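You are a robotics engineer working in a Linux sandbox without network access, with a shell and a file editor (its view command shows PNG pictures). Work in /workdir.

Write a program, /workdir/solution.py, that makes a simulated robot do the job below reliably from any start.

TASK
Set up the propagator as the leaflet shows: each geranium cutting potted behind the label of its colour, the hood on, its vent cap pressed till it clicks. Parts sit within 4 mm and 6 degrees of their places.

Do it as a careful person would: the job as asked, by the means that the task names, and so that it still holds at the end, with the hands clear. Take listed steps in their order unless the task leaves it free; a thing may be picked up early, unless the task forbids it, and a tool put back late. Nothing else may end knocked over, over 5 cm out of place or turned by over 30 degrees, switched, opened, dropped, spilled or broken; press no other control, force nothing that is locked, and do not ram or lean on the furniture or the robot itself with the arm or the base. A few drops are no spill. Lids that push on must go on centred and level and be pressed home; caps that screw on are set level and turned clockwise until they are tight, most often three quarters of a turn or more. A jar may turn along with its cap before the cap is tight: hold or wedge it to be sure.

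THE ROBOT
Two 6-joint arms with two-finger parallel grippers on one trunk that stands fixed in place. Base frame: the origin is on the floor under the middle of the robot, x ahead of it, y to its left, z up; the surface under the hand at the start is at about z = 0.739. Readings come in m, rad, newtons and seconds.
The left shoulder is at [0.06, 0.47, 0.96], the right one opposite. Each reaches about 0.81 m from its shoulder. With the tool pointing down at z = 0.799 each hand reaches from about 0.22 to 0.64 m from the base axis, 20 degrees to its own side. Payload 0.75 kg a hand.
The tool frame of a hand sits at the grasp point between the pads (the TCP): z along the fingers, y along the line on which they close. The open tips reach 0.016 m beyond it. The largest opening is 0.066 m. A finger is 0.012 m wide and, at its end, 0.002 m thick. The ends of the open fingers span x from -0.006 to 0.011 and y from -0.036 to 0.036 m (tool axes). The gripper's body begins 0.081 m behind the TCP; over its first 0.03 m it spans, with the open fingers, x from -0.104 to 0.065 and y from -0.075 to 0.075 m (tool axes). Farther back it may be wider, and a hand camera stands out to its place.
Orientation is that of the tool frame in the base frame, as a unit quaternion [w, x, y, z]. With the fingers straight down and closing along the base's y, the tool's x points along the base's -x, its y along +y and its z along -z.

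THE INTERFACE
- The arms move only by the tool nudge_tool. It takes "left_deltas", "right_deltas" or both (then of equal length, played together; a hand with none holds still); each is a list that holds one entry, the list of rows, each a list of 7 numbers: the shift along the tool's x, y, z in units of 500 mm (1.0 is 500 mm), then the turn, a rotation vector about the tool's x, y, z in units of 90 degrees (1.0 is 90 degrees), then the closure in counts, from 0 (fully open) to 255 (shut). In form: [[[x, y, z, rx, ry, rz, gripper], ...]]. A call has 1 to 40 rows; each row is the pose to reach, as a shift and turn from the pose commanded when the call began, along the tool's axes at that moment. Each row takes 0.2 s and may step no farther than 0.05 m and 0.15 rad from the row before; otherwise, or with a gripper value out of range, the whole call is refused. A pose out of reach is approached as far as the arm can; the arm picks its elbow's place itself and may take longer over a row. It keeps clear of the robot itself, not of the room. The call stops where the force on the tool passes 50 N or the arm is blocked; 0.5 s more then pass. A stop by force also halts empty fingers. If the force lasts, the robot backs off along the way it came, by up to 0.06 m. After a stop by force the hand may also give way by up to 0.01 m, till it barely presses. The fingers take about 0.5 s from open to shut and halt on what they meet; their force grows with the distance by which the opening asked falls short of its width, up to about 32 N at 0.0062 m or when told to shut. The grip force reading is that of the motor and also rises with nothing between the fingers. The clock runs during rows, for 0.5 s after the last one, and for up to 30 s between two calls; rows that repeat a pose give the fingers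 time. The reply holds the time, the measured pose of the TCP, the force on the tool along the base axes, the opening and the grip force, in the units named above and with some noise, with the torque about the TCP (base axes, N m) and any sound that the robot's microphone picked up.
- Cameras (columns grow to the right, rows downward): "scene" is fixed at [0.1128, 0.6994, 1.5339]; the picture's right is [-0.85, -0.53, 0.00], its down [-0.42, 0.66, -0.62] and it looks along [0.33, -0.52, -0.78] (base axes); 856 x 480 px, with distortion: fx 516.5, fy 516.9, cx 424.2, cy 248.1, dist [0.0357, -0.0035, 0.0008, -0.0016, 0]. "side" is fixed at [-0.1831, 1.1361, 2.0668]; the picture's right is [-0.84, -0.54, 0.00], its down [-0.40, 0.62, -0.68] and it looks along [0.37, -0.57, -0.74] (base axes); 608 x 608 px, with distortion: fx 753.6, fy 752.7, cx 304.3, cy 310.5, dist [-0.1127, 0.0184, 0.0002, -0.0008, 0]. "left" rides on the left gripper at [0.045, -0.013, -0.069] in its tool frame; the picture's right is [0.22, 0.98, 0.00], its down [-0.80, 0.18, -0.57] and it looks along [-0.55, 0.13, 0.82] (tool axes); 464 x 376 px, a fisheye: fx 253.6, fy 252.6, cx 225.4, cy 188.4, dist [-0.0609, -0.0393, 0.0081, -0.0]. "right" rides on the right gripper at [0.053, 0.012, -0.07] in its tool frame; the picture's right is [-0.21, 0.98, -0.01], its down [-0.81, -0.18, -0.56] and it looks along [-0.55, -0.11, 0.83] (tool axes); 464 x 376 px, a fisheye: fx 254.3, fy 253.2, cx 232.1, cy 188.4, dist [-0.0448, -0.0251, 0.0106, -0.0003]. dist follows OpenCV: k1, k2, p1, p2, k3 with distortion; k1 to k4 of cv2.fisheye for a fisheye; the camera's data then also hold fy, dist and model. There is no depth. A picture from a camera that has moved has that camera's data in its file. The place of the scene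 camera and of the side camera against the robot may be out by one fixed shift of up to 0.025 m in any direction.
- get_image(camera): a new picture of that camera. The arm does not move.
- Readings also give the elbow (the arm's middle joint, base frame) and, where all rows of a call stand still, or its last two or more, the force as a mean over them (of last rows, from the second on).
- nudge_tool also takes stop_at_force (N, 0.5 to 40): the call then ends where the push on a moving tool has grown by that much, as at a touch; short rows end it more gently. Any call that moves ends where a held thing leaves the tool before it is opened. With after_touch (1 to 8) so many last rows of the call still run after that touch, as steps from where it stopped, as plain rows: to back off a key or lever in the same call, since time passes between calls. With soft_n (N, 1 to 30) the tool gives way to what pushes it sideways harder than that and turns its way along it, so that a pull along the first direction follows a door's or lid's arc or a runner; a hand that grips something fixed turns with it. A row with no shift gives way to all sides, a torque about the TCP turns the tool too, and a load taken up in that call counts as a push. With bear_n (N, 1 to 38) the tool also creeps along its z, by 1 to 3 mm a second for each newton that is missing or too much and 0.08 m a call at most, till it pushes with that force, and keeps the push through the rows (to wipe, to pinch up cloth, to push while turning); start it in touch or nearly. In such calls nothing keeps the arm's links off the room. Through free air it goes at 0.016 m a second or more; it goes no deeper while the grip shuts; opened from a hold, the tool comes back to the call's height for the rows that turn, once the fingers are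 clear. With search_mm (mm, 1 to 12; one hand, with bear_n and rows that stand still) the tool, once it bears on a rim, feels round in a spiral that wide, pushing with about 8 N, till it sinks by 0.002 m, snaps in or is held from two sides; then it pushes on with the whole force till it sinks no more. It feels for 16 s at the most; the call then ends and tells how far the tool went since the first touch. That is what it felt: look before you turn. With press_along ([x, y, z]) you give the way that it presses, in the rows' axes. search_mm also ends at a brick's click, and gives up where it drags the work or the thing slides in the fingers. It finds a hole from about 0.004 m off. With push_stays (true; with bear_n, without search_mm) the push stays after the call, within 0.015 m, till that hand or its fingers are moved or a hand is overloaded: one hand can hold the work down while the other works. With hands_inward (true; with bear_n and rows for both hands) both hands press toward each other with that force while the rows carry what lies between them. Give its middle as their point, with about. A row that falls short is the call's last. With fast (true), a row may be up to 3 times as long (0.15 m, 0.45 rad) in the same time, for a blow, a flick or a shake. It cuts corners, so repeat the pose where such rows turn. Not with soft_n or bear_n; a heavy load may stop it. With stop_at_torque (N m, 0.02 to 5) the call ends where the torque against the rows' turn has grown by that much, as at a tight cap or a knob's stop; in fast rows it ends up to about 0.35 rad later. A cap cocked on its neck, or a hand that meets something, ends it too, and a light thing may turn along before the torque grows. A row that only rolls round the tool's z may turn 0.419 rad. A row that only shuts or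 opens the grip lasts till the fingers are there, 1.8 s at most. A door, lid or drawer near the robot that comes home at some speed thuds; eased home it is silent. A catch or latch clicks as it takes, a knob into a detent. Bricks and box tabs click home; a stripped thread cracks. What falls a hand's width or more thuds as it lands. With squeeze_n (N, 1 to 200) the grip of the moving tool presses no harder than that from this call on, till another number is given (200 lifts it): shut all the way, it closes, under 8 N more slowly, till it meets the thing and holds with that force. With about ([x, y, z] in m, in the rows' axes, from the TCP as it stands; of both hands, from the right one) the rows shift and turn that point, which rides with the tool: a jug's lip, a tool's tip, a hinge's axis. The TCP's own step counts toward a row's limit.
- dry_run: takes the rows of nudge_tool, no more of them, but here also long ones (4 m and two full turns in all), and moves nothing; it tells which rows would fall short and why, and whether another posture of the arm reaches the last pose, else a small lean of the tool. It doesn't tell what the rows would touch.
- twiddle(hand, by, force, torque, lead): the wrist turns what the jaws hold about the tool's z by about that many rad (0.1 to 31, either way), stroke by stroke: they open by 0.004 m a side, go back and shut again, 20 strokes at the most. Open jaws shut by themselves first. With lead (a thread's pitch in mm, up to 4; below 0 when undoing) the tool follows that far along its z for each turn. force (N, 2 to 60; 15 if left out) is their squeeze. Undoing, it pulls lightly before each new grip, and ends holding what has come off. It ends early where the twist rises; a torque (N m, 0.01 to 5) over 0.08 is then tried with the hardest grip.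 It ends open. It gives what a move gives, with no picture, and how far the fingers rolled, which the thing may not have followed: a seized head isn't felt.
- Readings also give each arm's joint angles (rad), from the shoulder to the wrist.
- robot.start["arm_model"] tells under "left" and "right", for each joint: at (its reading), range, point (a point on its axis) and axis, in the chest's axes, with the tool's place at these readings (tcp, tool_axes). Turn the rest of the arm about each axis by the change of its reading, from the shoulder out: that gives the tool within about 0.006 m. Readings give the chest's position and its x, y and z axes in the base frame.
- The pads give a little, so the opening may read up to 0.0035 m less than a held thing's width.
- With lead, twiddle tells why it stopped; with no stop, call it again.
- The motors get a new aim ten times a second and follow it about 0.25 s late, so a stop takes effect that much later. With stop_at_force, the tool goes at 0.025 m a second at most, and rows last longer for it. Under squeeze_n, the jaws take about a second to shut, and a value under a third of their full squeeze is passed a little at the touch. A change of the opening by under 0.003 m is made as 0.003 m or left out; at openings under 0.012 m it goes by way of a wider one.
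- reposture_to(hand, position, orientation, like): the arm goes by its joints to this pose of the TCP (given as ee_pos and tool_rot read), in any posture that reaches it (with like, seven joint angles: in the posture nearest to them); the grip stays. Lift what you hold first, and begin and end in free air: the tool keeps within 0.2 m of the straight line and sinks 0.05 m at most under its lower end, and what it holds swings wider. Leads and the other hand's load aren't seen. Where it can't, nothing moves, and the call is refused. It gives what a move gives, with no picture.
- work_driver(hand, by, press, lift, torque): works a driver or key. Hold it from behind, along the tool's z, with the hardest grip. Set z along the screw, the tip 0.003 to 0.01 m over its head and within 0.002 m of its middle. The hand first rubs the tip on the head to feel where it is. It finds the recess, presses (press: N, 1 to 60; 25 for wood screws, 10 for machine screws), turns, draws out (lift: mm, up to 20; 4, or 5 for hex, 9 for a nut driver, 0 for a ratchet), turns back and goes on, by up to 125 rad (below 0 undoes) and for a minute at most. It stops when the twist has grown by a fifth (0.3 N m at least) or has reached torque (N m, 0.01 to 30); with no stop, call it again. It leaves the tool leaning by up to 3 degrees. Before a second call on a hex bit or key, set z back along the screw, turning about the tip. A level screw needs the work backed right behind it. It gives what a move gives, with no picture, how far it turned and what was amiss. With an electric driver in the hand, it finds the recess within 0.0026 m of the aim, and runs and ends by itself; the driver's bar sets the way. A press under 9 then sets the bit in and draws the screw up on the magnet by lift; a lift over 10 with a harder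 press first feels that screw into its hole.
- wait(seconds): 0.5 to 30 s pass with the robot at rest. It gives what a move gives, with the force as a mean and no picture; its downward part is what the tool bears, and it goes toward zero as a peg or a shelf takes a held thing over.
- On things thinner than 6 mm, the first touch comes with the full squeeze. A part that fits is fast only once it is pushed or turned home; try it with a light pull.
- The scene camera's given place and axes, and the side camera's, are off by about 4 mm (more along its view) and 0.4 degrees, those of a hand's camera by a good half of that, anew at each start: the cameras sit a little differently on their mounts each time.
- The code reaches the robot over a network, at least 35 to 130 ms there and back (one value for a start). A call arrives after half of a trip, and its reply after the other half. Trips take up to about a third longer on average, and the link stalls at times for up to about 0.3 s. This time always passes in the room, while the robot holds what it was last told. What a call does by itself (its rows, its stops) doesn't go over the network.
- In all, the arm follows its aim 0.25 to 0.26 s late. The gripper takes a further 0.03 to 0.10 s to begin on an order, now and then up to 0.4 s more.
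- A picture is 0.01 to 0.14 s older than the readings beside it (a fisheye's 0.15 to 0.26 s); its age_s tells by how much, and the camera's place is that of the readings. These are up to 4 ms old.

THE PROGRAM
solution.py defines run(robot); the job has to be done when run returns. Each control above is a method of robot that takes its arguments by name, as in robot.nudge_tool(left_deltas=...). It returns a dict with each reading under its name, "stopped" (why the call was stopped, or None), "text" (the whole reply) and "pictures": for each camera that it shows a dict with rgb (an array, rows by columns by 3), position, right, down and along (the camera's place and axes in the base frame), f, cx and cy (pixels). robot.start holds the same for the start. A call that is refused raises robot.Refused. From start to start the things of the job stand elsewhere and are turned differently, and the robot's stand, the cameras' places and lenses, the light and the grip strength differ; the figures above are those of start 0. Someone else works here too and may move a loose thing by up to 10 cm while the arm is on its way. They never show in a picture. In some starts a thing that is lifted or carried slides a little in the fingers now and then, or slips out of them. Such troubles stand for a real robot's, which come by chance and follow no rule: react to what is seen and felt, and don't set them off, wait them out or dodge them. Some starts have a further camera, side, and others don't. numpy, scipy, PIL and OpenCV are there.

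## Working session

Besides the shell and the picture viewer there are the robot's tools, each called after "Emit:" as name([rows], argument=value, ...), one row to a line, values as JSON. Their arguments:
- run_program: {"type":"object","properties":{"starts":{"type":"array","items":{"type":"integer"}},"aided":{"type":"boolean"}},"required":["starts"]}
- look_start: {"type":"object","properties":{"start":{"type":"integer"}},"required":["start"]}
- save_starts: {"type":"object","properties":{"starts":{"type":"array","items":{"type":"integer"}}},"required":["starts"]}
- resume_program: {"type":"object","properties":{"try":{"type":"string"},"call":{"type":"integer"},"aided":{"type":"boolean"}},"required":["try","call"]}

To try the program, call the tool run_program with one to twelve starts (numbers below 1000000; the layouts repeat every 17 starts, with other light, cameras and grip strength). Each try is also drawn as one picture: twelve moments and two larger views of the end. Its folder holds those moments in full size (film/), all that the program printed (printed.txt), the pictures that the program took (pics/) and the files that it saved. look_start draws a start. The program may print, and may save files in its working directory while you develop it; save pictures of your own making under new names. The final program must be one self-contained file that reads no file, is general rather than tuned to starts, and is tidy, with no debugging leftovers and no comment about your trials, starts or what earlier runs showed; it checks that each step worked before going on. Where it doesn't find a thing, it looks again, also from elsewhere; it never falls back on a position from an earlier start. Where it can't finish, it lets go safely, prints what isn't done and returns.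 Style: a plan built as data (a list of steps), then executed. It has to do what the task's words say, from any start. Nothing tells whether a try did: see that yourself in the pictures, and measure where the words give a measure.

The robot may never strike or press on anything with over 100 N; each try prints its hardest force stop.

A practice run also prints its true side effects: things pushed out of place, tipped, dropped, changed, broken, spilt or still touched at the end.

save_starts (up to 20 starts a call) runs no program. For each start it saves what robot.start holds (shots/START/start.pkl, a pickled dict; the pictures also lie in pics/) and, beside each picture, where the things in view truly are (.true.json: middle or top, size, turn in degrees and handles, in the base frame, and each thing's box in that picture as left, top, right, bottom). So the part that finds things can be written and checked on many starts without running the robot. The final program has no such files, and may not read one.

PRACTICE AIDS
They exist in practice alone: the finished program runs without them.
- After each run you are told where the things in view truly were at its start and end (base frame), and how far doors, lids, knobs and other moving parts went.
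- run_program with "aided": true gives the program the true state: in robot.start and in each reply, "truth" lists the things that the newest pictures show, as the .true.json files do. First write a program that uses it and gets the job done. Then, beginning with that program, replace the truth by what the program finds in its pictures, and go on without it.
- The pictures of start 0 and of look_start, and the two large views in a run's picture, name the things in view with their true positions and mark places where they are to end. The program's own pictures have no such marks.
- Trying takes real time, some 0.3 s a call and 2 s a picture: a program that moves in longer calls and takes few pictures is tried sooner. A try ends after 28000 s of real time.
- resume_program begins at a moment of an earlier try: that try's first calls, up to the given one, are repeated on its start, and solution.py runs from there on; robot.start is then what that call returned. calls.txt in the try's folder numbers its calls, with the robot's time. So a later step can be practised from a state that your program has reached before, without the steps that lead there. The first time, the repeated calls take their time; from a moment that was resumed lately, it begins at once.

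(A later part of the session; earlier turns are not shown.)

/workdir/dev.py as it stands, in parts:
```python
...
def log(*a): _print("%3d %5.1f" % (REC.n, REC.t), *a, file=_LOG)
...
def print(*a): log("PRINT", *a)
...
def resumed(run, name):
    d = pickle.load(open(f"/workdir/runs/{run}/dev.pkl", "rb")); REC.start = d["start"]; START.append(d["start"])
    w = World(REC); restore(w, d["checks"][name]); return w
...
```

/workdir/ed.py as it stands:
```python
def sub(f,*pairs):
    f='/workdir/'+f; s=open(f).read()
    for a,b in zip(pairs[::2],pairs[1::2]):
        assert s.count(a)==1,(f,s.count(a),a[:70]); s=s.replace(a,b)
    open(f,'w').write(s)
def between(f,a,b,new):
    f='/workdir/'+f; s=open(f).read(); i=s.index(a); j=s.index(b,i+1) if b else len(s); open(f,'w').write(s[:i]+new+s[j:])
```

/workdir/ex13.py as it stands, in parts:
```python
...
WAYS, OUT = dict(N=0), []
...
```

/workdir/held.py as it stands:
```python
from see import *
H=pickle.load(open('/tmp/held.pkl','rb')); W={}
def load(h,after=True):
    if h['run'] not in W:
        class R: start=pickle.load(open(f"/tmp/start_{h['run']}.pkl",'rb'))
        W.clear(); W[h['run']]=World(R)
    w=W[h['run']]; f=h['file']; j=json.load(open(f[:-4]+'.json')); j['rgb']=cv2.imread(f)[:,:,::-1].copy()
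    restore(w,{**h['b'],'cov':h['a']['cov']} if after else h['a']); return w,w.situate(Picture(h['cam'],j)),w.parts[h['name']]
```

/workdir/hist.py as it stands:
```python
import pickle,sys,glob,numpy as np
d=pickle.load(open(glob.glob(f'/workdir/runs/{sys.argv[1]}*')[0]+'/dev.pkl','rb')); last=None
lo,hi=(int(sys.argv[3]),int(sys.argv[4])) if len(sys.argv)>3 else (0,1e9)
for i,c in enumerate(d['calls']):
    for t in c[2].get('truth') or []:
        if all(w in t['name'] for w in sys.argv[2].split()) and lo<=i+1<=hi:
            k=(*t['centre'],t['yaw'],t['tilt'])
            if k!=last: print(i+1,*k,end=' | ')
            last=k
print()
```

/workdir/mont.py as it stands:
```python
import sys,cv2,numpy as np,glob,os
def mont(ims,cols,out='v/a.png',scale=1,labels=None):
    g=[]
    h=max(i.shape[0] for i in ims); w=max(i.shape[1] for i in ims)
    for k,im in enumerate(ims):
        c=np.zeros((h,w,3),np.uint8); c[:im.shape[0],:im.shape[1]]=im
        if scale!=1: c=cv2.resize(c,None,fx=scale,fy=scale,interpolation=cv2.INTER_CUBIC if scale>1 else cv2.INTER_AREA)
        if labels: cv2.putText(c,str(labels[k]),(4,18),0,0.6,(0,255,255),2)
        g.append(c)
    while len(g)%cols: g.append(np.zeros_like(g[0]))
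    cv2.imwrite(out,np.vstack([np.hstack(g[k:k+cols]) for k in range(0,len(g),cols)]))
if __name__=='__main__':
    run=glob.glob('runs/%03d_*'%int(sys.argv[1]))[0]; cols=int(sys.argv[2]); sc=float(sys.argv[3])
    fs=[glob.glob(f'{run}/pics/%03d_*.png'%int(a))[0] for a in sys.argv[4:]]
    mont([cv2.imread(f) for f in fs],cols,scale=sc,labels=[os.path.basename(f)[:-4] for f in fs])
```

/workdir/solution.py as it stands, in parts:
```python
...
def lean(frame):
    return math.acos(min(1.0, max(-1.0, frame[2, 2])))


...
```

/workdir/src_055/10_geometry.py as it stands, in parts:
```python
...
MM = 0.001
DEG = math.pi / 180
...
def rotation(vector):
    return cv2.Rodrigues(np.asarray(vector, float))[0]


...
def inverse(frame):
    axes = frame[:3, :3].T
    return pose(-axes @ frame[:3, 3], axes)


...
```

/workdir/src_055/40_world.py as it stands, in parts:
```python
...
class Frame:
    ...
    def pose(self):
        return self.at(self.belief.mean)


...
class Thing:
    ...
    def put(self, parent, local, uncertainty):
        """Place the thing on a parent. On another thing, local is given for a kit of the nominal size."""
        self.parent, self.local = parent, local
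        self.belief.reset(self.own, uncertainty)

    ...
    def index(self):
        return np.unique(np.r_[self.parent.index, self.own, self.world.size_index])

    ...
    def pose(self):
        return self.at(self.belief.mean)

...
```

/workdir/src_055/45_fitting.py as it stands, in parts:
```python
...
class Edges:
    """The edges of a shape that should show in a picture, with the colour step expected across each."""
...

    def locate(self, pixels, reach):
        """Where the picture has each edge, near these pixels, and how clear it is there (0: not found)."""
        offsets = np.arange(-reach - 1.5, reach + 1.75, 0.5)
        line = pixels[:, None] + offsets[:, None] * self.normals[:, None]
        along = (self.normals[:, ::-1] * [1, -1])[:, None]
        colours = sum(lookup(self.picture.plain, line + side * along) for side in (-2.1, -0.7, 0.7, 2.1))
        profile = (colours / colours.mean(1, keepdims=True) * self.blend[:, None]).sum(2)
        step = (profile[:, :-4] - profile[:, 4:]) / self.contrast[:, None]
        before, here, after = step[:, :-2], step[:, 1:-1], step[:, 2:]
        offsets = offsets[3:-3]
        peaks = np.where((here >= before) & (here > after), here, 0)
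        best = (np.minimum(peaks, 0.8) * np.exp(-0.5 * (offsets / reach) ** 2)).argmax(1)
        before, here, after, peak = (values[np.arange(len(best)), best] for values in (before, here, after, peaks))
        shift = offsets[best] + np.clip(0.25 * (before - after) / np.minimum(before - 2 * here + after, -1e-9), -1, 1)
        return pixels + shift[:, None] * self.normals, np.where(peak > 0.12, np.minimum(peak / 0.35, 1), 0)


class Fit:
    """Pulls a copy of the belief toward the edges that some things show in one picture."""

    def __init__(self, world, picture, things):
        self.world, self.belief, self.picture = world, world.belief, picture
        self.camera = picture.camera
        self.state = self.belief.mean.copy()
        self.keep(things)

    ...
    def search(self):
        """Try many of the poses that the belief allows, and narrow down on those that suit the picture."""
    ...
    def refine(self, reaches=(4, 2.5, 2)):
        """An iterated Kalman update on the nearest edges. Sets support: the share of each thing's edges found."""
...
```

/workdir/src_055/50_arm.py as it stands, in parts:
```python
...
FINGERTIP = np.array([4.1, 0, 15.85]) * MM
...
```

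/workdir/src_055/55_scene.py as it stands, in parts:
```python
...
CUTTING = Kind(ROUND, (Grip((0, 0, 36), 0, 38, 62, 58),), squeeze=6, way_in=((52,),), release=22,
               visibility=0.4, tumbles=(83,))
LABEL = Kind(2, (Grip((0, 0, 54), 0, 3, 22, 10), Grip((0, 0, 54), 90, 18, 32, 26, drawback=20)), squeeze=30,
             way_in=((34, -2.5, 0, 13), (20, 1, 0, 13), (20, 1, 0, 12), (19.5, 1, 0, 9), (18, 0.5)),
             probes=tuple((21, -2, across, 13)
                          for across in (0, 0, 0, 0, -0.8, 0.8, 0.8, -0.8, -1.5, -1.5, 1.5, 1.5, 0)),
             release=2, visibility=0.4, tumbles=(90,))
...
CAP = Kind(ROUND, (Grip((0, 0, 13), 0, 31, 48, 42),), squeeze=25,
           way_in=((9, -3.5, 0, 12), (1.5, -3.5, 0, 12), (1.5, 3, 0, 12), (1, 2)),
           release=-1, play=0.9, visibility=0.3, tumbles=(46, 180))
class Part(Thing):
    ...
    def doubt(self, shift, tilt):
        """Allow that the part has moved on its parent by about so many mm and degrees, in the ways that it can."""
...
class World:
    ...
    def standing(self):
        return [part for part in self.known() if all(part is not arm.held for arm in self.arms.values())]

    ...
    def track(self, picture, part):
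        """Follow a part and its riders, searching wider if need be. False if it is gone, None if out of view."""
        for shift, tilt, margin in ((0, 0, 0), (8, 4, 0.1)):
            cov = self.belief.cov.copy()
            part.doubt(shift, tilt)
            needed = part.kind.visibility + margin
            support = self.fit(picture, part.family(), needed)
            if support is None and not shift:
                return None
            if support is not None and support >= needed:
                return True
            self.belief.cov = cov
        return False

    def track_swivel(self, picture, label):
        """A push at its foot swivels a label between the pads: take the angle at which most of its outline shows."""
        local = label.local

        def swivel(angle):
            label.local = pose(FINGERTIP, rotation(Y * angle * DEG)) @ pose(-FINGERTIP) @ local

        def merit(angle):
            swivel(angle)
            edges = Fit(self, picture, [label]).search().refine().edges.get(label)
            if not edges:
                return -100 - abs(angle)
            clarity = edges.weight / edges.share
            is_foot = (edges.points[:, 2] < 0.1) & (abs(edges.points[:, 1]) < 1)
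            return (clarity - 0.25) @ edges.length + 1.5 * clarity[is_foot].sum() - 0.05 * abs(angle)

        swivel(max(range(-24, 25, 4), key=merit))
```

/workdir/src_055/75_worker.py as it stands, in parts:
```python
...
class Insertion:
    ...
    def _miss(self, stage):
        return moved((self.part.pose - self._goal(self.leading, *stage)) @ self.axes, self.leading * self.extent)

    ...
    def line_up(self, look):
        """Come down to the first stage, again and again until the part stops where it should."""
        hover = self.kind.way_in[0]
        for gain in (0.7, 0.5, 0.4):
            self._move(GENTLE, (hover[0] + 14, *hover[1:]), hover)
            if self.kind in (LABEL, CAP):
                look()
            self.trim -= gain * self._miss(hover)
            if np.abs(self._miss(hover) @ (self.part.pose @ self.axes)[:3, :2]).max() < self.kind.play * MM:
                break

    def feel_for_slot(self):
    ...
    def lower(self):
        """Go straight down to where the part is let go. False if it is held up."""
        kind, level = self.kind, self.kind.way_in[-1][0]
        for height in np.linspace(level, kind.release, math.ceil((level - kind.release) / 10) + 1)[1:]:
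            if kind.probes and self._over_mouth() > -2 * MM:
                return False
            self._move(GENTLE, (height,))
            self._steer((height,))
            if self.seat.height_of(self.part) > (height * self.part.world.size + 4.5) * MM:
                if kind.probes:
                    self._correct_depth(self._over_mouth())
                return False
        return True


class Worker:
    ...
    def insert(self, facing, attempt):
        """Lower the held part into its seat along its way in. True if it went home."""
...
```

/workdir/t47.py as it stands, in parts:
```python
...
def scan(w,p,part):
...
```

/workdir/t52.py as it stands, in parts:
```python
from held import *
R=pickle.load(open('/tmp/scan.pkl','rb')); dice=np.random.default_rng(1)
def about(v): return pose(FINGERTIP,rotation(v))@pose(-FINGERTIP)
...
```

```bash
cd /workdir && cat > hp.py <<'E'
import pickle,sys,glob,numpy as np
d=pickle.load(open(glob.glob(f'/workdir/runs/{sys.argv[1]}*')[0]+'/dev.pkl','rb')); seen=[]
for i,c in enumerate(d['calls']):
    for t in c[2].get('truth') or []:
        if 'clay' in t['name'] and int(sys.argv[2])<=i+1<=int(sys.argv[3]):
            k=np.array(t['centre'])
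            if not any(np.abs(k-s).max()<.0025 for s in seen): seen.append(k); print(i+1,*(k*1000).round().astype(int),int(t['yaw']),t['tilt'],end=' | ')
E
python hp.py 055_start223 1 180; echo; awk '$1>=92 && $1<=176' runs/055_start223/log.txt | grep -B4 -A2 "INSERT" | cut -c1-125 | sed 's/  */ /g' | grep -v look; grep shut runs/055_start223/log.txt | head -5
```

```text
1 323 297 756 -73 0 | 1 330 394 756 -100 0 | 1 439 252 756 -93 0 | 1 414 328 756 -80 0 | 91 415 326 797 -80 1 | 93 415 327 907 -80 0 | 94 443 -54 829 -68 0 | 96 444 -53 794 -67 1 | 97 443 -53 784 -67 0 | 99 444 -53 773 -67 0 | 100 444 -52 766 -67 0 | 114 322 297 794 -73 1 | 116 321 297 905 -73 1 | 117 461 9 869 59 0 | 118 462 9 826 59 0 | 120 463 10 795 59 0 | 121 462 10 785 59 0 | 122 461 11 775 59 1 | 123 462 10 770 59 0 | 124 462 10 764 59 0 | 139 439 252 795 -93 0 | 141 440 253 907 -93 0 | 142 483 67 827 -96 0 | 144 483 69 796 -95 0 | 145 481 68 785 -95 0 | 146 481 68 780 -95 0 | 147 481 68 773 -95 0 | 148 480 69 764 -95 0 | 162 328 392 794 -100 1 | 164 328 392 906 -100 0 | 165 498 130 870 33 0 | 166 498 130 827 33 0 | 168 501 129 795 33 0 | 169 501 130 786 33 0 | 170 500 132 777 33 0 | 171 500 132 771 33 0 | 172 500 131 764 33 0 | 
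 97 193.9 move l [449.9 -53.6 72. ] miss [-0.8 -1. -4.8 0.3 0.1 -0.3] F [ 3. -4.2 1.5]
 98 195.0 move l [449.8 -53.6 64.8] miss [ 0.5 -0.6 0.9 0.3 0.1 -0.2] F [-1.2 1. 1.5]
 99 196.4 move l [449.8 -53.6 57.6] miss [ 0.3 -0.1 -2.1 0.1 -0.1 -0.2] F [ 2.2 -3.1 2.3]
100 197.8 move l [449.7 -53.6 50.4] miss [ 0.2 0.2 -2. 0.1 -0. -0.1] F [ 0.7 -1.7 0.9]
100 197.8 INSERT purple pot True [-0.5 0.2 1. ]
102 201.1 move l [440.5 -36.6 120.6] miss [ 2.8 0.1 -1.5 0. -0.2 0.3] F [ 9.3 -11.6 -2.1]
--
121 232.9 move l [469.9 6.2 69.2] miss [-1.2 1.7 -2.2 0.3 0.4 -0. ] F [-8.7 8.6 0.6]
122 234.3 move l [469.8 6.2 61.9] miss [-2.3 2.7 -4.3 0.7 0.8 -0.1] F [-7.9 7.4 2. ]
123 235.4 move l [469.8 6.2 54.7] miss [-1. 1.7 -2.6 0.4 0.4 -0.1] F [-3.6 3.2 2. ]
124 236.8 move l [469.7 6.2 47.5] miss [-0.2 2.3 -1.3 0.4 0.5 -0.1] F [-2.2 3.8 3.6]
124 236.8 INSERT pink pot True [-1.7 -0.8 0.2]
126 240.5 move l [463. 21.3 123.4] miss [ 2.6 2.2 -1.6 0.1 -0.1 0.1] F [ 6. -6.9 -3.8]
--
145 273.8 move l [487.2 66.3 70.8] miss [ 0.5 1.1 -1. 0.1 -0. 0.2] F [1.3 0. 1.5]
146 275.1 move l [487.1 66.3 63.5] miss [ 0.9 0.8 0.7 0. -0.2 0.1] F [ 2.2 -1.8 2. ]
147 276.5 move l [487.1 66.3 56.3] miss [ 0.1 0.2 2.5 -0. -0.3 0.1] F [ 1.9 -1.3 3. ]
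148 277.8 move l [487. 66.3 49.1] miss [-1.2 1.4 -0.9 0.4 0.2 0.1] F [-3.9 3.5 2.7]
148 277.8 INSERT white pot True [-0.5 -2.3 -0.1]
150 281.4 move l [479.5 80.1 125.7] miss [-1.6 2.3 -4.5 0.5 0.7 0.4] F [-1.1 -0.1 -3.3]
--
169 312.6 move l [505.8 129.7 70.6] miss [ 2. -0.1 -0.6 0. 0.1 -0. ] F [ 2.7 -2.2 2.4]
170 313.9 move l [505.8 129.7 63.3] miss [ 0.6 1. -1.8 0.1 0.2 -0. ] F [ 3.2 -2.2 1.2]
171 315.3 move l [505.7 129.7 56.1] miss [ 0.6 1.1 -0.8 0.1 0.2 -0. ] F [ 0.5 -0.3 2.8]
172 316.6 move l [505.7 129.7 48.9] miss [ 0.3 1.3 -1. 0. 0.1 0. ] F [ 2.5 -1.4 2.4]
172 316.6 INSERT red pot True [-2.1 -0.8 0.6]
174 320.2 move l [502.1 139.6 127.2] miss [-0.4 1.7 -2.9 0.4 0.4 0.1] F [-1.6 0. -5.4]
 44  92.0   shut gap 16.9
 90 179.8   shut gap 51.8
113 217.6   shut gap 51.8
138 260.5   shut gap 52.2
161 297.2   shut gap 51.8
```

```bash
cd /workdir && awk '$1>=243 && $1<=251' runs/055_start223/log.txt | cut -c1-125 | sed 's/  */ /g' | grep -v look; cat > gp.py <<'E'
import pickle,sys,glob,re,numpy as np
# gaps at release of cuttings
for f in sorted(glob.glob('runs/0[45]*/log.txt')):
    if f[5:8] not in sys.argv[1:]: continue
    L=open(f).read(); C=pickle.load(open(f[:-7]+'dev.pkl','rb'))['calls']; o=[]
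    for m in re.finditer(r"ROUTE \w+ cutting \S+ \('(\w+)', (\d+), \S+ False\)(?:(?!ROUTE).)*?\n *(\d+) +\S+ INSERT \w+ cutting True",L,re.S):
        s,p,n=m[1],m[2],int(m[3]); g=[round(c[2].get(s+'_finger_gap',0)*1000) for c in C[n:n+6]]
        if g[0]<55: o.append(f"{p}:{g}")
    if o: print(f[5:17],*o)
E
python gp.py 044 046 048 055
```

```text
244 450.7 move r [487.2 70.5 90.8] miss [-0.2 0.2 0.7 0.2 0.1 -0.3] F [2.1 2.2 3.3]
245 452.2 move r [487.4 70.3 81.1] miss [-0.5 0.6 0.1 0.2 0.2 -0.4] F [1. 2.1 3. ]
246 453.6 move r [487.3 70.2 71.8] miss [-1.2 1.3 -0. 0.2 0.2 0.1] F [-1.5 -0.9 2. ]
247 455.0 move r [487.3 70.2 62.4] miss [-1.8 0.1 -1.5 -0.3 0.5 0.1] F [-4.8 -5.2 3. ]
247 455.0 INSERT white cutting True [-2. -0.4 18.6]
249 458.5 move r [473.1 49.4 132.1] miss [ 1.2 -1.3 -5.5 -0.1 0.2 -0.2] F [ 9.3 10. -3.3]
251 459.5 COLOUR white cutting 0.71
251 459.5 SHOWS white cutting True -1.00
251 459.5 SEAT white cutting True [ 0. 0. -0.] 0 err[ 6.2 -1.8 3.2] yaw0 tilt 0/0
251 459.5 === CHECKPOINT seat pink cutting
251 459.5 ROUTE pink cutting 4.2 ('right', 28, 0.0, False) 0s
```

```bash
cd /workdir && python - <<'E'
import pickle,glob,re,numpy as np,collections
S=collections.defaultdict(list)
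for f in sorted(glob.glob('runs/0[45]*/log.txt')):
    if f[5:8] not in '044 046 048 055': continue
    L=open(f).read(); C=pickle.load(open(f[:-7]+'dev.pkl','rb'))['calls']; o=[]
    for m in re.finditer(r"ROUTE \w+ cutting \S+ \('(\w+)', (\d+), \S+ False\)(?:(?!ROUTE).)*?\n *(\d+) +\S+ INSERT \w+ cutting True \[(.*?)\]",L,re.S):
        s,p,n=m[1],m[2],int(m[3]); r=C[n][2]; z=float(m[4].split()[2])
        S[int(p)].append((round(r[s+'_finger_gap']*1000,1),round(z)))
        if '223' in f: print(p,z,[(round(c[2].get(s+'_finger_gap',0)*1000,1),c[2].get(s+'_finger_force')) for c in C[n-1:n+3]])
for k in sorted(S): a=np.array(S[k]); print(k,len(a),'gap min',a[:,0].min(),'z',np.percentile(a[:,1],[0,50,100]))
E
python hp.py 055_start223 172 460 | cut -c1-900; grep -n "def cutting_shape" -A8 src/25_kit.py;  grep -n "def finger_shape" -A12 src/25_kit.py
```

```text
14 20.1 [(36.4, 6.8), (58.3, 0.1), (58.3, 0.0), (65.9, 0.0)]
40 18.6 [(36.0, 7.4), (58.3, 0.1), (58.0, 0.1), (65.9, 0.1)]
28 21.5 [(36.0, 8.2), (58.0, 0.1), (58.0, 0.1), (65.9, 0.0)]
14 19.0 [(36.4, 7.4), (58.3, 0.0), (58.3, 0.0), (65.9, 0.1)]
0 10 gap min 57.5 z [19.  21.5 22. ]
7 10 gap min 57.4 z [21. 22. 23.]
14 32 gap min 57.6 z [19.  21.5 24. ]
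21 20 gap min 57.4 z [20. 22. 23.]
28 24 gap min 57.4 z [19. 21. 23.]
34 12 gap min 57.4 z [19.  20.5 23. ]
40 12 gap min 57.5 z [17.  19.5 23. ]
45 7 gap min 57.5 z [17. 21. 24.]
50 1 gap min 58.2 z [20. 20. 20.]
172 462 10 764 59 0 | 172 500 131 764 33 0 | 172 480 69 764 -95 0 | 172 444 -52 764 -67 0 | 248 482 70 773 -92 18 | 249 499 128 764 28 0 | 249 468 49 843 -92 27 | 249 441 -53 764 -62 0 | 250 462 7 764 56 0 | 250 480 66 764 -97 0 | 357 442 -49 764 -63 0 | 358 481 72 764 -97 0 | 417 458 10 764 56 0 | 417 437 -50 764 -64 0 | 418 477 71 764 -98 0 | 447 434 -49 764 -64 0 | 
54:def cutting_shape(colour):
55-    solids = [Cone("soil", (14.4, 19.8), (0, 40.6), (24, 6)), Cone("leaf", (4, 4), (40.6, 92)),
56-              Cone("leaf", (21, 24), (57, 79)), Cone(colour, (11, 9), (92, 101))]
57-    return Shape(0.4, solids, swatches=[(colour, circle(3, 96, 4), circle(20, 96, 8)),
58-                                        ("dark", np.vstack([circle(9, 8, 5), circle(12, 30, 5)]), circle(36, 18, 10))])
59-
60-
61-def label_shape(colour):
62-    """A white label's face may be as grey as the table: it is known by its bright top."""
97:def finger_shape(side):
98-    """One finger in the tool's axes, its pad at y = 0."""
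99-    def section(xs, ys, z):
100-        return corners_of(xs, side * np.array(ys), (z,))
101-
102-    tip, waist = section((-0.85, 9.1), (0, 1.68), 15.85), section((-16.47, 17.72), (4.29, 20.87), -28)
103-    root = [(x, side * y, z) for y in (5.8, 21.5)
104-            for x, z in ((-22, -44), (19, -41), (30, -50), (33, -57), (31, -64), (31, -81), (-19, -81), (-25, -57))]
105-    hip = section((-22.5, 21), (5.9, 21.5), -45)
106-    return Shape(0.1, [Hull("hand", tip + waist, 3), Hull("hand", waist + hip), Hull("hand", root)])
107-
108-
```

```bash
cd /workdir && python hist.py 055_start223 "white cutting" 226 252; awk '$1>=232 && $1<=238' runs/055_start223/log.txt | cut -c1-125 | sed 's/  */ /g'; python - <<'E'
import pickle,glob,re,numpy as np,collections
# true drop heights and pot disturbance at release
D=[];X=[]
for f in sorted(glob.glob('/workdir/runs/0[2-5]*/log.txt')):
    if f[14:17] not in '029 032 044 045 046 048 055': continue
    L=open(f).read(); C=pickle.load(open(f[:-7]+'dev.pkl','rb'))['calls']
    for m in re.finditer(r"ROUTE (\w+) cutting \S+ \('(\w+)', (\d+), \S+ False\)(?:(?!ROUTE).)*?\n *(\d+) +\S+ INSERT \w+ cutting True \[(.*?)\]",L,re.S):
        n=int(m[4]); T=lambda i:[t for t in C[i][2].get('truth') or [] if t['name'].startswith(m[1]) and 'cutting' in t['name']]
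        a,b=T(n-1),T(n+3)
        tl=max([t['tilt'] for i in (n,n+1) for t in C[i][2].get('truth') or [] if 'clay' in t['name']]+[0])
        if a and b: D.append((a[0]['centre'][2]-b[0]['centre'][2])*1000)
        if tl>1: print(f[14:26],m[1],m[3],tl,a and b and round(D[-1]))
print(len(D),np.percentile(D,[0,5,50,95,100]))
E
```

```text
226 0.407 -0.303 0.779 -90.0 0 | 238 0.407 -0.302 0.779 -90.0 0 | 239 0.408 -0.301 0.819 -90.0 0 | 241 0.406 -0.301 0.928 -90.0 0 | 242 0.478 0.07 0.875 -132.0 1 | 244 0.48 0.07 0.842 -133.0 0 | 245 0.48 0.07 0.831 -133.0 0 | 246 0.479 0.071 0.821 -132.0 0 | 247 0.478 0.07 0.81 -132.0 1 | 248 0.486 0.066 0.799 -130.0 16 | 249 0.474 0.043 0.869 -133.0 22 | 250 0.48 0.068 0.79 -106.0 0 | 
232 428.5 move r [ 421.3 -338.6 76.5] miss [ 2.3 3. 1.9 0.1 -0.4 0.5] F [ 2. -0.2 3. ]
233 428.5 look#61 r white cutting n1 1.00 err[ 7.7 -1.1 0.9] yaw0 tilt 0/0
234 430.2 move r [ 416.7 -315.5 47.4] miss [ 0.9 -2.3 -0.8 0.1 0. 0.1] F [3. 0.2 3.2]
235 430.2 look#62 r white cutting n1 0.75 err[ 7.4 -1.2 0.9] yaw0 tilt 0/0
236 431.8 move r [ 415. -307.4 37.4] miss [-1.1 0.3 -0.6 0.1 0.2 0.1] F [2.4 0.4 2.2]
237 433.2 move r [ 414. -301.7 30.5] miss [-0.5 -1.2 0.3 -0. 0.2 -0.1] F [0.5 0.3 3.7]
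238 438.1 shut gap 36.0
044_start126 purple 45 3 21
055_start223 white 40 27 20
196 [ 1. 21. 24. 26. 28.]
```

```bash
cd /workdir && python - <<'E'
from ed import *
sub('src/75_worker.py','''            if self.kind in (LABEL, CAP):
                look()
            self.trim -= gain * self._miss(hover)
''','''            self.trim -= gain * self._miss(hover)
            if self.kind in (LABEL, CAP):
                look()
''',
'''        for height in np.linspace(level, kind.release, math.ceil((level - kind.release) / 10) + 1)[1:]:
''','''        release = kind.release
        if kind is CUTTING:  # the corner of a tilted finger must not open inside the pot's rim
            release += 5 * math.sin(lean(self.arm.tool.pose))
        for height in np.linspace(level, release, math.ceil((level - release) / 10) + 1)[1:]:
''')
sub('src/55_scene.py','''        for shift, tilt, margin in ((0, 0, 0), (8, 4, 0.1)):
''','''        is_edge_on = part.kind is LABEL and part not in self.standing()  # a wide search would match any straight line
        for shift, tilt, margin in [(0, 0, 0)] + [(8, 4, 0.1)] * (not is_edge_on):
''',
'''        local = label.local

''','''        self.belief.mean[label.own] /= 2  # what earlier looks got wrong fades away
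        local = label.local

''')
E
grep CHECKPOINT runs/055_start228/log.txt | grep label; python - <<'E'
import sys; sys.path.insert(0,'/workdir')
from ed import *
between('ex13.py','STATES =','WAYS, OUT','''STATES = [("055_start228", "seat white label"), ("048_start210", "seat red label"), ("048_start205", "seat purple label"), ("055_start222", "seat white label")]
''')
E
cat src/*.py dev.py ex13.py > solution.py
```

```text
271 497.3 === CHECKPOINT seat pink label
306 565.2 === CHECKPOINT seat red label
343 632.7 === CHECKPOINT seat white label
```

Emit:
resume_program(try="055_start228", call=343, aided=true)

```text
start 228: the program ran to its end; ended at 1245 s after 229 calls; force stops 0; side effects: cut label1 is still touched; picture: runs/056_start228/film.png
truly, at the start (base frame, m): propagator base middle [0.525, 0.184, 0.766], turned -98.0 degrees; pot grid middle [0.37, 0.246, 0.748], turned -95.0 degrees; clay pot middle [0.394, 0.457, 0.769], turned -109.0 degrees; red geranium cutting middle [0.437, -0.033, 0.792], turned -91.0 degrees; red plant label middle [0.623, 0.457, 0.778], turned 99.0 degrees; clay pot middle [0.413, 0.548, 0.769], turned -86.0 degrees; white geranium cutting middle [0.317, -0.089, 0.792], turned -104.0 degrees; white plant label middle [0.652, 0.425, 0.778], turned 103.0 degrees; clay pot middle [0.475, 0.412, 0.769], turned -104.0 degrees; pink geranium cutting middle [0.335, 0.0, 0.792], turned 158.0 degrees; pink plant label middle [0.645, 0.566, 0.778], turned 103.0 degrees; clay pot middle [0.5, 0.526, 0.769], turned -83.0 degrees; purple geranium cutting middle [0.486, -0.103, 0.792], turned -68.0 degrees; purple plant label middle [0.623, 0.508, 0.778], turned 97.0 degrees; clear hood middle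 [0.676, 0.164, 0.799], turned -104.0 degrees; vent cap middle [0.519, -0.005, 0.752], turned -93.0 degrees
truly, at the end (base frame, m): propagator base middle [0.515, 0.191, 0.766], turned -95.0 degrees; pot grid middle [0.514, 0.192, 0.774], turned -95.0 degrees; clay pot middle [0.529, 0.223, 0.776], turned -113.0 degrees; red geranium cutting middle [0.534, 0.287, 0.804], turned -103.0 degrees; red plant label middle [0.487, 0.292, 0.781], turned -95.0 degrees; clay pot middle [0.517, 0.093, 0.776], turned -80.0 degrees; white geranium cutting middle [0.53, 0.224, 0.804], turned -109.0 degrees; white plant label middle [0.483, 0.228, 0.842], turned 85.0 degrees; clay pot middle [0.535, 0.288, 0.776], turned -140.0 degrees; pink geranium cutting middle [0.524, 0.158, 0.804], turned 151.0 degrees; pink plant label middle [0.477, 0.163, 0.781], turned -95.0 degrees; clay pot middle [0.523, 0.158, 0.776], turned 44.0 degrees; purple geranium cutting middle [0.519, 0.095, 0.804], turned -11.0 degrees; purple plant label middle [0.623, 0.508, 0.778], turned 97.0 degrees; clear hood middle [0.676, 0.164, 0.799], turned -104.0 degrees; label rest middle [0.636, 0.493, 0.755], turned -86.0 degrees
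055_start228 {'N': '010100011101'}
```

```bash
cd /workdir && grep -h "TRY\|SWIV\|SLIDE\|Trace\|Error" runs/056_start228/log.txt | cut -c11-230
```

```text
TRY 0 -2,-1.0,33 -2,0.9,28 -2,-0.7,20 -0,-1.3,20 0,-2.2,18 -0,-2.1,14 -3,-0.7,14 -0,1.7,16
SWIVEL white label -8
TRY 1 -3,1.7,37 -0,1.8,25 -0,0.7,25 -0,0.2,25 -2,-0.4,25 -2,-0.6,25 -1,0.4,25 -2,-1.0,24 -2,-0.6,25 -3,-0.8,24 -2,-0.1,24 -3,1.7,24 -3,1.7,25 -3,-0.9,24 0,0.1,26 1,0.7,24 1,1.0,24 0,0.6,22 -2,-2.0,9 -1,-0.8,5
SWIVEL white label 0
SLIDE white label [ 1  0 -4] tilt 8 left 4
SLIDE white label [ 1  1 -3] tilt 22 left 4
TRY 0 -2,1.0,37 0,5.3,32 -0,0.5,31 -2,-0.8,27 -1,-0.6,25 0,0.6,25 1,0.6,26 2,1.7,28
SWIVEL white label 16
SLIDE white label [ 2 -1 -4] tilt 8 left 5
SLIDE white label [ 1 -1 -5] tilt 7 left 5
TRY 1 -2,2.9,38 -2,1.0,35 -0,4.8,32 -1,3.1,32 -3,0.9,30 -2,-0.7,30 -2,-0.7,30 -2,0.0,30 -2,-0.0,30 -2,-3.0,23 -1,-3.6,21 1,-1.0,21 1,-0.4,19 1,0.6,19 1,-0.9,10 1,2.0,3
SWIVEL white label 0
SLIDE white label [ 0  0 -4] tilt 5 left 5
SLIDE white label [ 1  1 -3] tilt 8 left 4
SLIDE white label [ 1  1 -4] tilt 8 left 4
TRY 0 -1,1.3,38 -3,0.8,34 -2,3.9,30 -1,2.9,31 -1,1.8,31 -1,0.6,31 -2,-1.0,31 -2,-0.4,31 -2,-0.0,31 -1,0.5,31 -2,-0.2,31 -2,-1.3,31 -2,-1.6,31 -1,-0.5,31 -2,0.5,31 1,1.2,28 2,1.1,28 2,0.8,28 1,1.8,30
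SWIVEL white label 12
TRY 0 -1,-0.3,36 -2,2.4,28 -2,1.7,28 -2,1.4,28 -1,0.7,28 -3,-2.3,24 0,-2.1,23 1,-1.1,22 2,0.5,24 -1,2.8,26
SWIVEL white label -20
SLIDE white label [1 4 0] tilt 9 left 4
 TRY 0 -2,0.8,37 -2,0.9,28 -3,0.6,28 -2,0.7,28 -3,0.4,28 -2,0.8,28 -2,-0.5,27 -3,-0.1,27 -3,0.7,28 -3,0.8,28 -3,-0.4,28 -2,-2.0,28 -3,-0.5,28 -3,0.8,28 -3,0.1,28 -2,1.1,28 -2,1.5,28 1,1.0,27
 SWIVEL white label 8
 SLIDE white label [1 4 1] tilt 4 left 3
 TRY 1 -1,0.5,38 0,3.2,26 0,0.8,26 -1,1.0,26 -4,-2.0,23 -4,-1.5,25 0,-1.6,20 0,-0.2,18 1,1.9,19 1,-0.6,10 0,-1.3,-0
 SWIVEL white label -4
 TRY 1 -1,1.6,37 1,2.8,27 -1,2.2,27 -2,1.5,28 -3,0.3,27 -3,0.6,27 -3,0.7,27 -2,-3.0,24 0,-4.4,21 1,-3.4,19 2,0.2,20 2,1.7,19 -0,0.8,10 -0,-1.5,1
 SWIVEL white label 0
 TRY 1 -2,2.9,39 -3,1.6,35 -4,3.3,28 -3,1.5,28 -1,-2.0,21 1,-2.1,21 2,-1.9,19 2,-2.1,18 -2,-2.3,15 -1,0.3,12 0,1.6,5
 SWIVEL white label 0
 TRY 0 -4,4.2,39 -3,1.4,35 -3,3.8,29 -3,2.5,28 -1,1.5,29 -2,-0.1,29 -2,0.7,29 -2,-1.0,28 -2,-1.0,28 -2,0.3,28 -2,0.5,28 -2,-0.1,29 -2,-1.5,29 -2,-1.1,29 -2,1.7,29 -2,0.8,28 -1,1.4,27 -0,1.2,28 -1,0.4,27
 SWIVEL white label 0
 TRY 1 -1,0.5,37 0,3.4,27 -1,2.7,27 -1,1.7,27 -2,0.9,27 -4,-3.3,24 -3,-2.5,24 -2,-0.1,23 -0,-1.0,21 1,-0.2,20 2,0.1,18 1,0.9,19 0,1.2,11 1,-0.2,3
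```

```bash
cd /workdir && P=$(grep -A1 SWIVEL runs/056_start228/log.txt | grep -o "look#[0-9]*" | cut -c6- | head -6 | tr '\n' ' '); echo $P; ls runs/056_start228/pics | head -3; python - $P <<'E'
import sys,glob,cv2,numpy as np
from mont import mont
ims=[]
for d in (0,1):
  for n in sys.argv[1:]:
    f=glob.glob('runs/056_start228/pics/%03d_*.png'%(int(n)+d))[0]; im=cv2.imread(f)[10:150,185:275]
    ims.append(cv2.resize(np.clip((im.astype(float)-30)*2,0,255).astype('uint8'),None,fx=2.4,fy=2.4,interpolation=cv2.INTER_CUBIC))
mont(ims,6,scale=1)
E
```

```text
7 9 11 14 17 19
387_left.json
387_left.png
389_left.jsonTraceback (most recent call last):
  File "<stdin>", line 6, in <module>
IndexError: list index out of range
```

View /workdir/v/a.png

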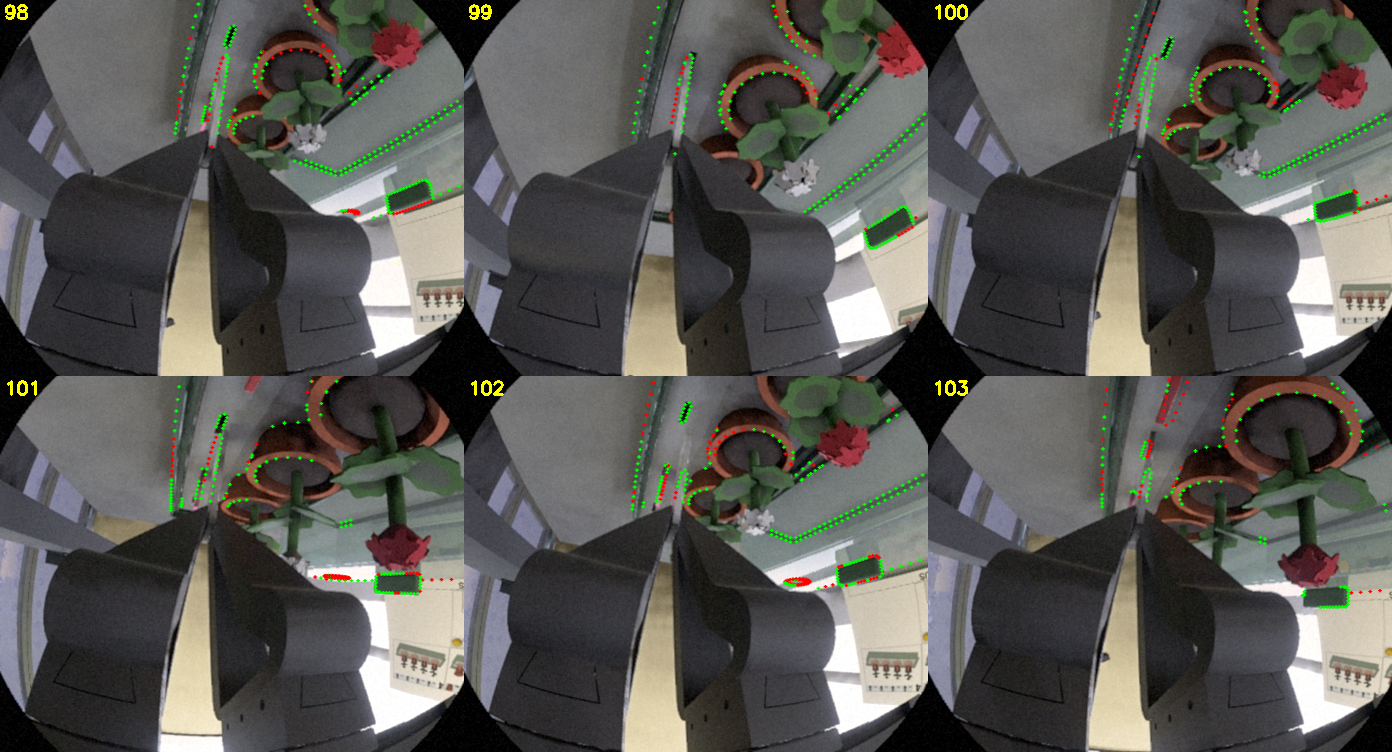

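```bash
cd /workdir; python - 7 9 11 14 17 19 <<'E'
import sys,glob,cv2,numpy as np
from mont import mont
ims=[]; F=sorted(glob.glob('runs/056_start228/pics/*_left.png')); import pickle
N=max(pickle.load(open('runs/056_start228/dev.pkl','rb'))['snaps']); print(N,len(F)); F=F[-N:]
for d in (0,1):
  for n in sys.argv[1:]:
    im=cv2.imread(F[int(n)+d-1])[10:150,185:275]
    ims.append(cv2.resize(np.clip((im.astype(float)-30)*2,0,255).astype('uint8'),None,fx=2.2,fy=2.2,interpolation=cv2.INTER_CUBIC))
mont(ims,6,scale=1)
E
```

```text
32 33
```

View /workdir/v/a.png

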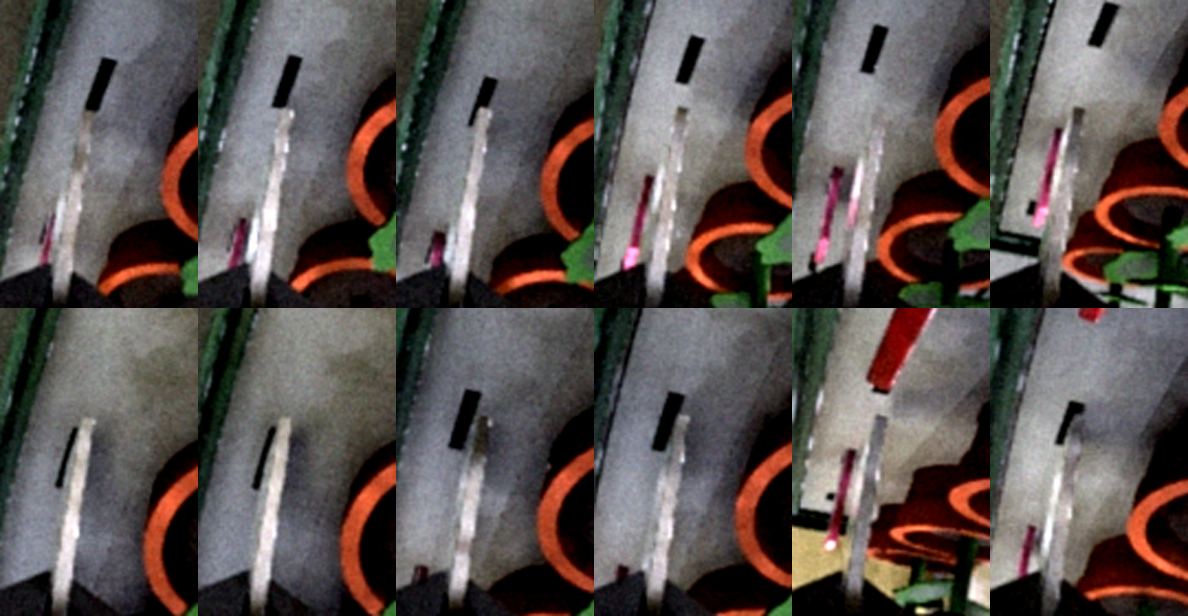

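```bash
cd /workdir && cat > t55.py <<'E'
from held import *
import off
R=pickle.load(open('/tmp/scan.pkl','rb')); dice=np.random.default_rng(1)
import inspect,textwrap
src=open('src/45_fitting.py').read(); a=src.index('    def locate'); b=src.index('class Fit')
code=textwrap.dedent(src[a:b]); k=int(sys.argv[1]); mode=k//2; k%=2
if mode: code=code.replace("    before, here, after = step[:, :-2]","    step = np.maximum(step, -step * %s)\n    before, here, after = step[:, :-2]"%[0,1,0.7][mode])
ns=dict(vars(off)); exec(code,ns); Edges.locate=ns['locate']
def about(v): return pose(FINGERTIP,rotation(v))@pose(-FINGERTIP)
def foot(part): return (inverse(part.parent.pose)@part.pose)[:3,3]/MM
def follow(w,p,part):
    keep=part.local; out=[]
    for a in range(-24,25,4):
        part.local=about(Y*a*DEG)@keep
        f=Fit(w,p,[part]).search().refine(); e=f.edges.get(part)
        m=w.belief.mean; w.belief.mean=f.state; ft=foot(part); w.belief.mean=m
        out.append((a,ft,None) if e is None else (a,ft,(e.weight/e.share,e.length,e.points)))
    part.local=keep
    return out
sel=[h for h,r in zip(H,R) if r[3]>-3 and 50<r[4]<95 and 'white' in h['name']][::2]
run='056_start228'; d=pickle.load(open(f'runs/{run}/dev.pkl','rb')); F=sorted(glob.glob(f'runs/{run}/pics/*_left.png'))[-32:]
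if not os.path.exists(f'/tmp/start_{run}.pkl'): pickle.dump(d['start'],open(f'/tmp/start_{run}.pkl','wb'))
new=[dict(run=run,n=n,file=F[n-1],cam='left',a=s[1],b=s[2],name='white label') for n,s in d['snaps'].items() if n>=5]
w,p,part=load(new[0]); ref=inverse(part.parent.pose)@part.pose
O=[]
for h in (sel+new)[k::2]:
    for dd in (0,dice.choice([-18,-10,10,18])):
        w,p,part=load(h); part.put(part.parent,ref if h['run']==run else inverse(part.parent.pose)@part.pose,np.zeros(6)); true=foot(part)
        part.local=pose(Z*-2*MM*(dd!=0))@about(np.array([dice.normal()*2,dd,0])*DEG)@part.local; part.doubt(1.5,3)
        O.append((h['run'],h['n'],h['name'],0,dd,true,follow(w,p,part)))
pickle.dump(O,open(f'/tmp/uns{mode}{k}.pkl','wb'))
E
cat > t56.py <<'E'
import pickle,numpy as np
def px(f):
    d=f-[45,-13,-69]; return d[:2]/d[2]*135
for mode in range(3):
  O=pickle.load(open(f'/tmp/uns{mode}0.pkl','rb'))+pickle.load(open(f'/tmp/uns{mode}1.pkl','rb'))
  for th,fb,pr in [(.25,1.5,.05),(.35,1.5,.05),(.35,.7,.1),(.25,.7,.15),(0,0,9)]:
    res={}
    for run,n,name,pitch,d,true,c in O:
        def merit(x):
            if x[2] is None: return -9e3
            w,l,P=x[2]; end=(P[:,2]<0.1)&(abs(P[:,1])<1)
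            return (w-th)@l+fb*w[end].sum()-pr*abs(x[0])
        b=max(c,key=merit); e=abs(px(b[1])-px(true))
        res.setdefault((run[:3]=='056',d!=0),[]).append((e[0]<3,e[1]<1.2))
    print(mode,th,fb,pr,{('dim' if k[0] else 'w')+'0p'[int(k[1])]:'%d,%d/%d'%(*np.sum(v,0),len(v)) for k,v in sorted(res.items())})
E
nproc; export OMP_NUM_THREADS=1 OPENBLAS_NUM_THREADS=1; python t55.py 0; for i in 1 2 3 4 5; do python t55.py $i & done; wait; python t56.py
```

```text
2
0 0.25 1.5 0.05 {'w0': '20,20/21', 'wp': '19,19/21', 'dim0': '20,28/28', 'dimp': '17,27/28'}
0 0.35 1.5 0.05 {'w0': '20,20/21', 'wp': '19,19/21', 'dim0': '20,28/28', 'dimp': '17,27/28'}
0 0.35 0.7 0.1 {'w0': '20,20/21', 'wp': '17,18/21', 'dim0': '22,28/28', 'dimp': '10,24/28'}
0 0.25 0.7 0.15 {'w0': '20,20/21', 'wp': '17,18/21', 'dim0': '22,28/28', 'dimp': '10,24/28'}
0 0 0 9 {'w0': '20,21/21', 'wp': '3,13/21', 'dim0': '22,28/28', 'dimp': '3,23/28'}
1 0.25 1.5 0.05 {'w0': '21,21/21', 'wp': '20,20/21', 'dim0': '20,28/28', 'dimp': '15,25/28'}
1 0.35 1.5 0.05 {'w0': '21,21/21', 'wp': '20,20/21', 'dim0': '21,28/28', 'dimp': '14,24/28'}
1 0.35 0.7 0.1 {'w0': '19,20/21', 'wp': '19,19/21', 'dim0': '21,28/28', 'dimp': '10,23/28'}
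1 0.25 0.7 0.15 {'w0': '20,21/21', 'wp': '19,19/21', 'dim0': '22,28/28', 'dimp': '8,23/28'}
1 0 0 9 {'w0': '20,21/21', 'wp': '3,12/21', 'dim0': '21,28/28', 'dimp': '3,22/28'}
2 0.25 1.5 0.05 {'w0': '21,21/21', 'wp': '20,20/21', 'dim0': '21,28/28', 'dimp': '16,26/28'}
2 0.35 1.5 0.05 {'w0': '21,21/21', 'wp': '20,20/21', 'dim0': '22,28/28', 'dimp': '16,26/28'}
2 0.35 0.7 0.1 {'w0': '21,21/21', 'wp': '19,19/21', 'dim0': '22,28/28', 'dimp': '11,23/28'}
2 0.25 0.7 0.15 {'w0': '20,21/21', 'wp': '17,19/21', 'dim0': '21,28/28', 'dimp': '8,23/28'}
2 0 0 9 {'w0': '20,21/21', 'wp': '3,13/21', 'dim0': '21,28/28', 'dimp': '3,22/28'}
```

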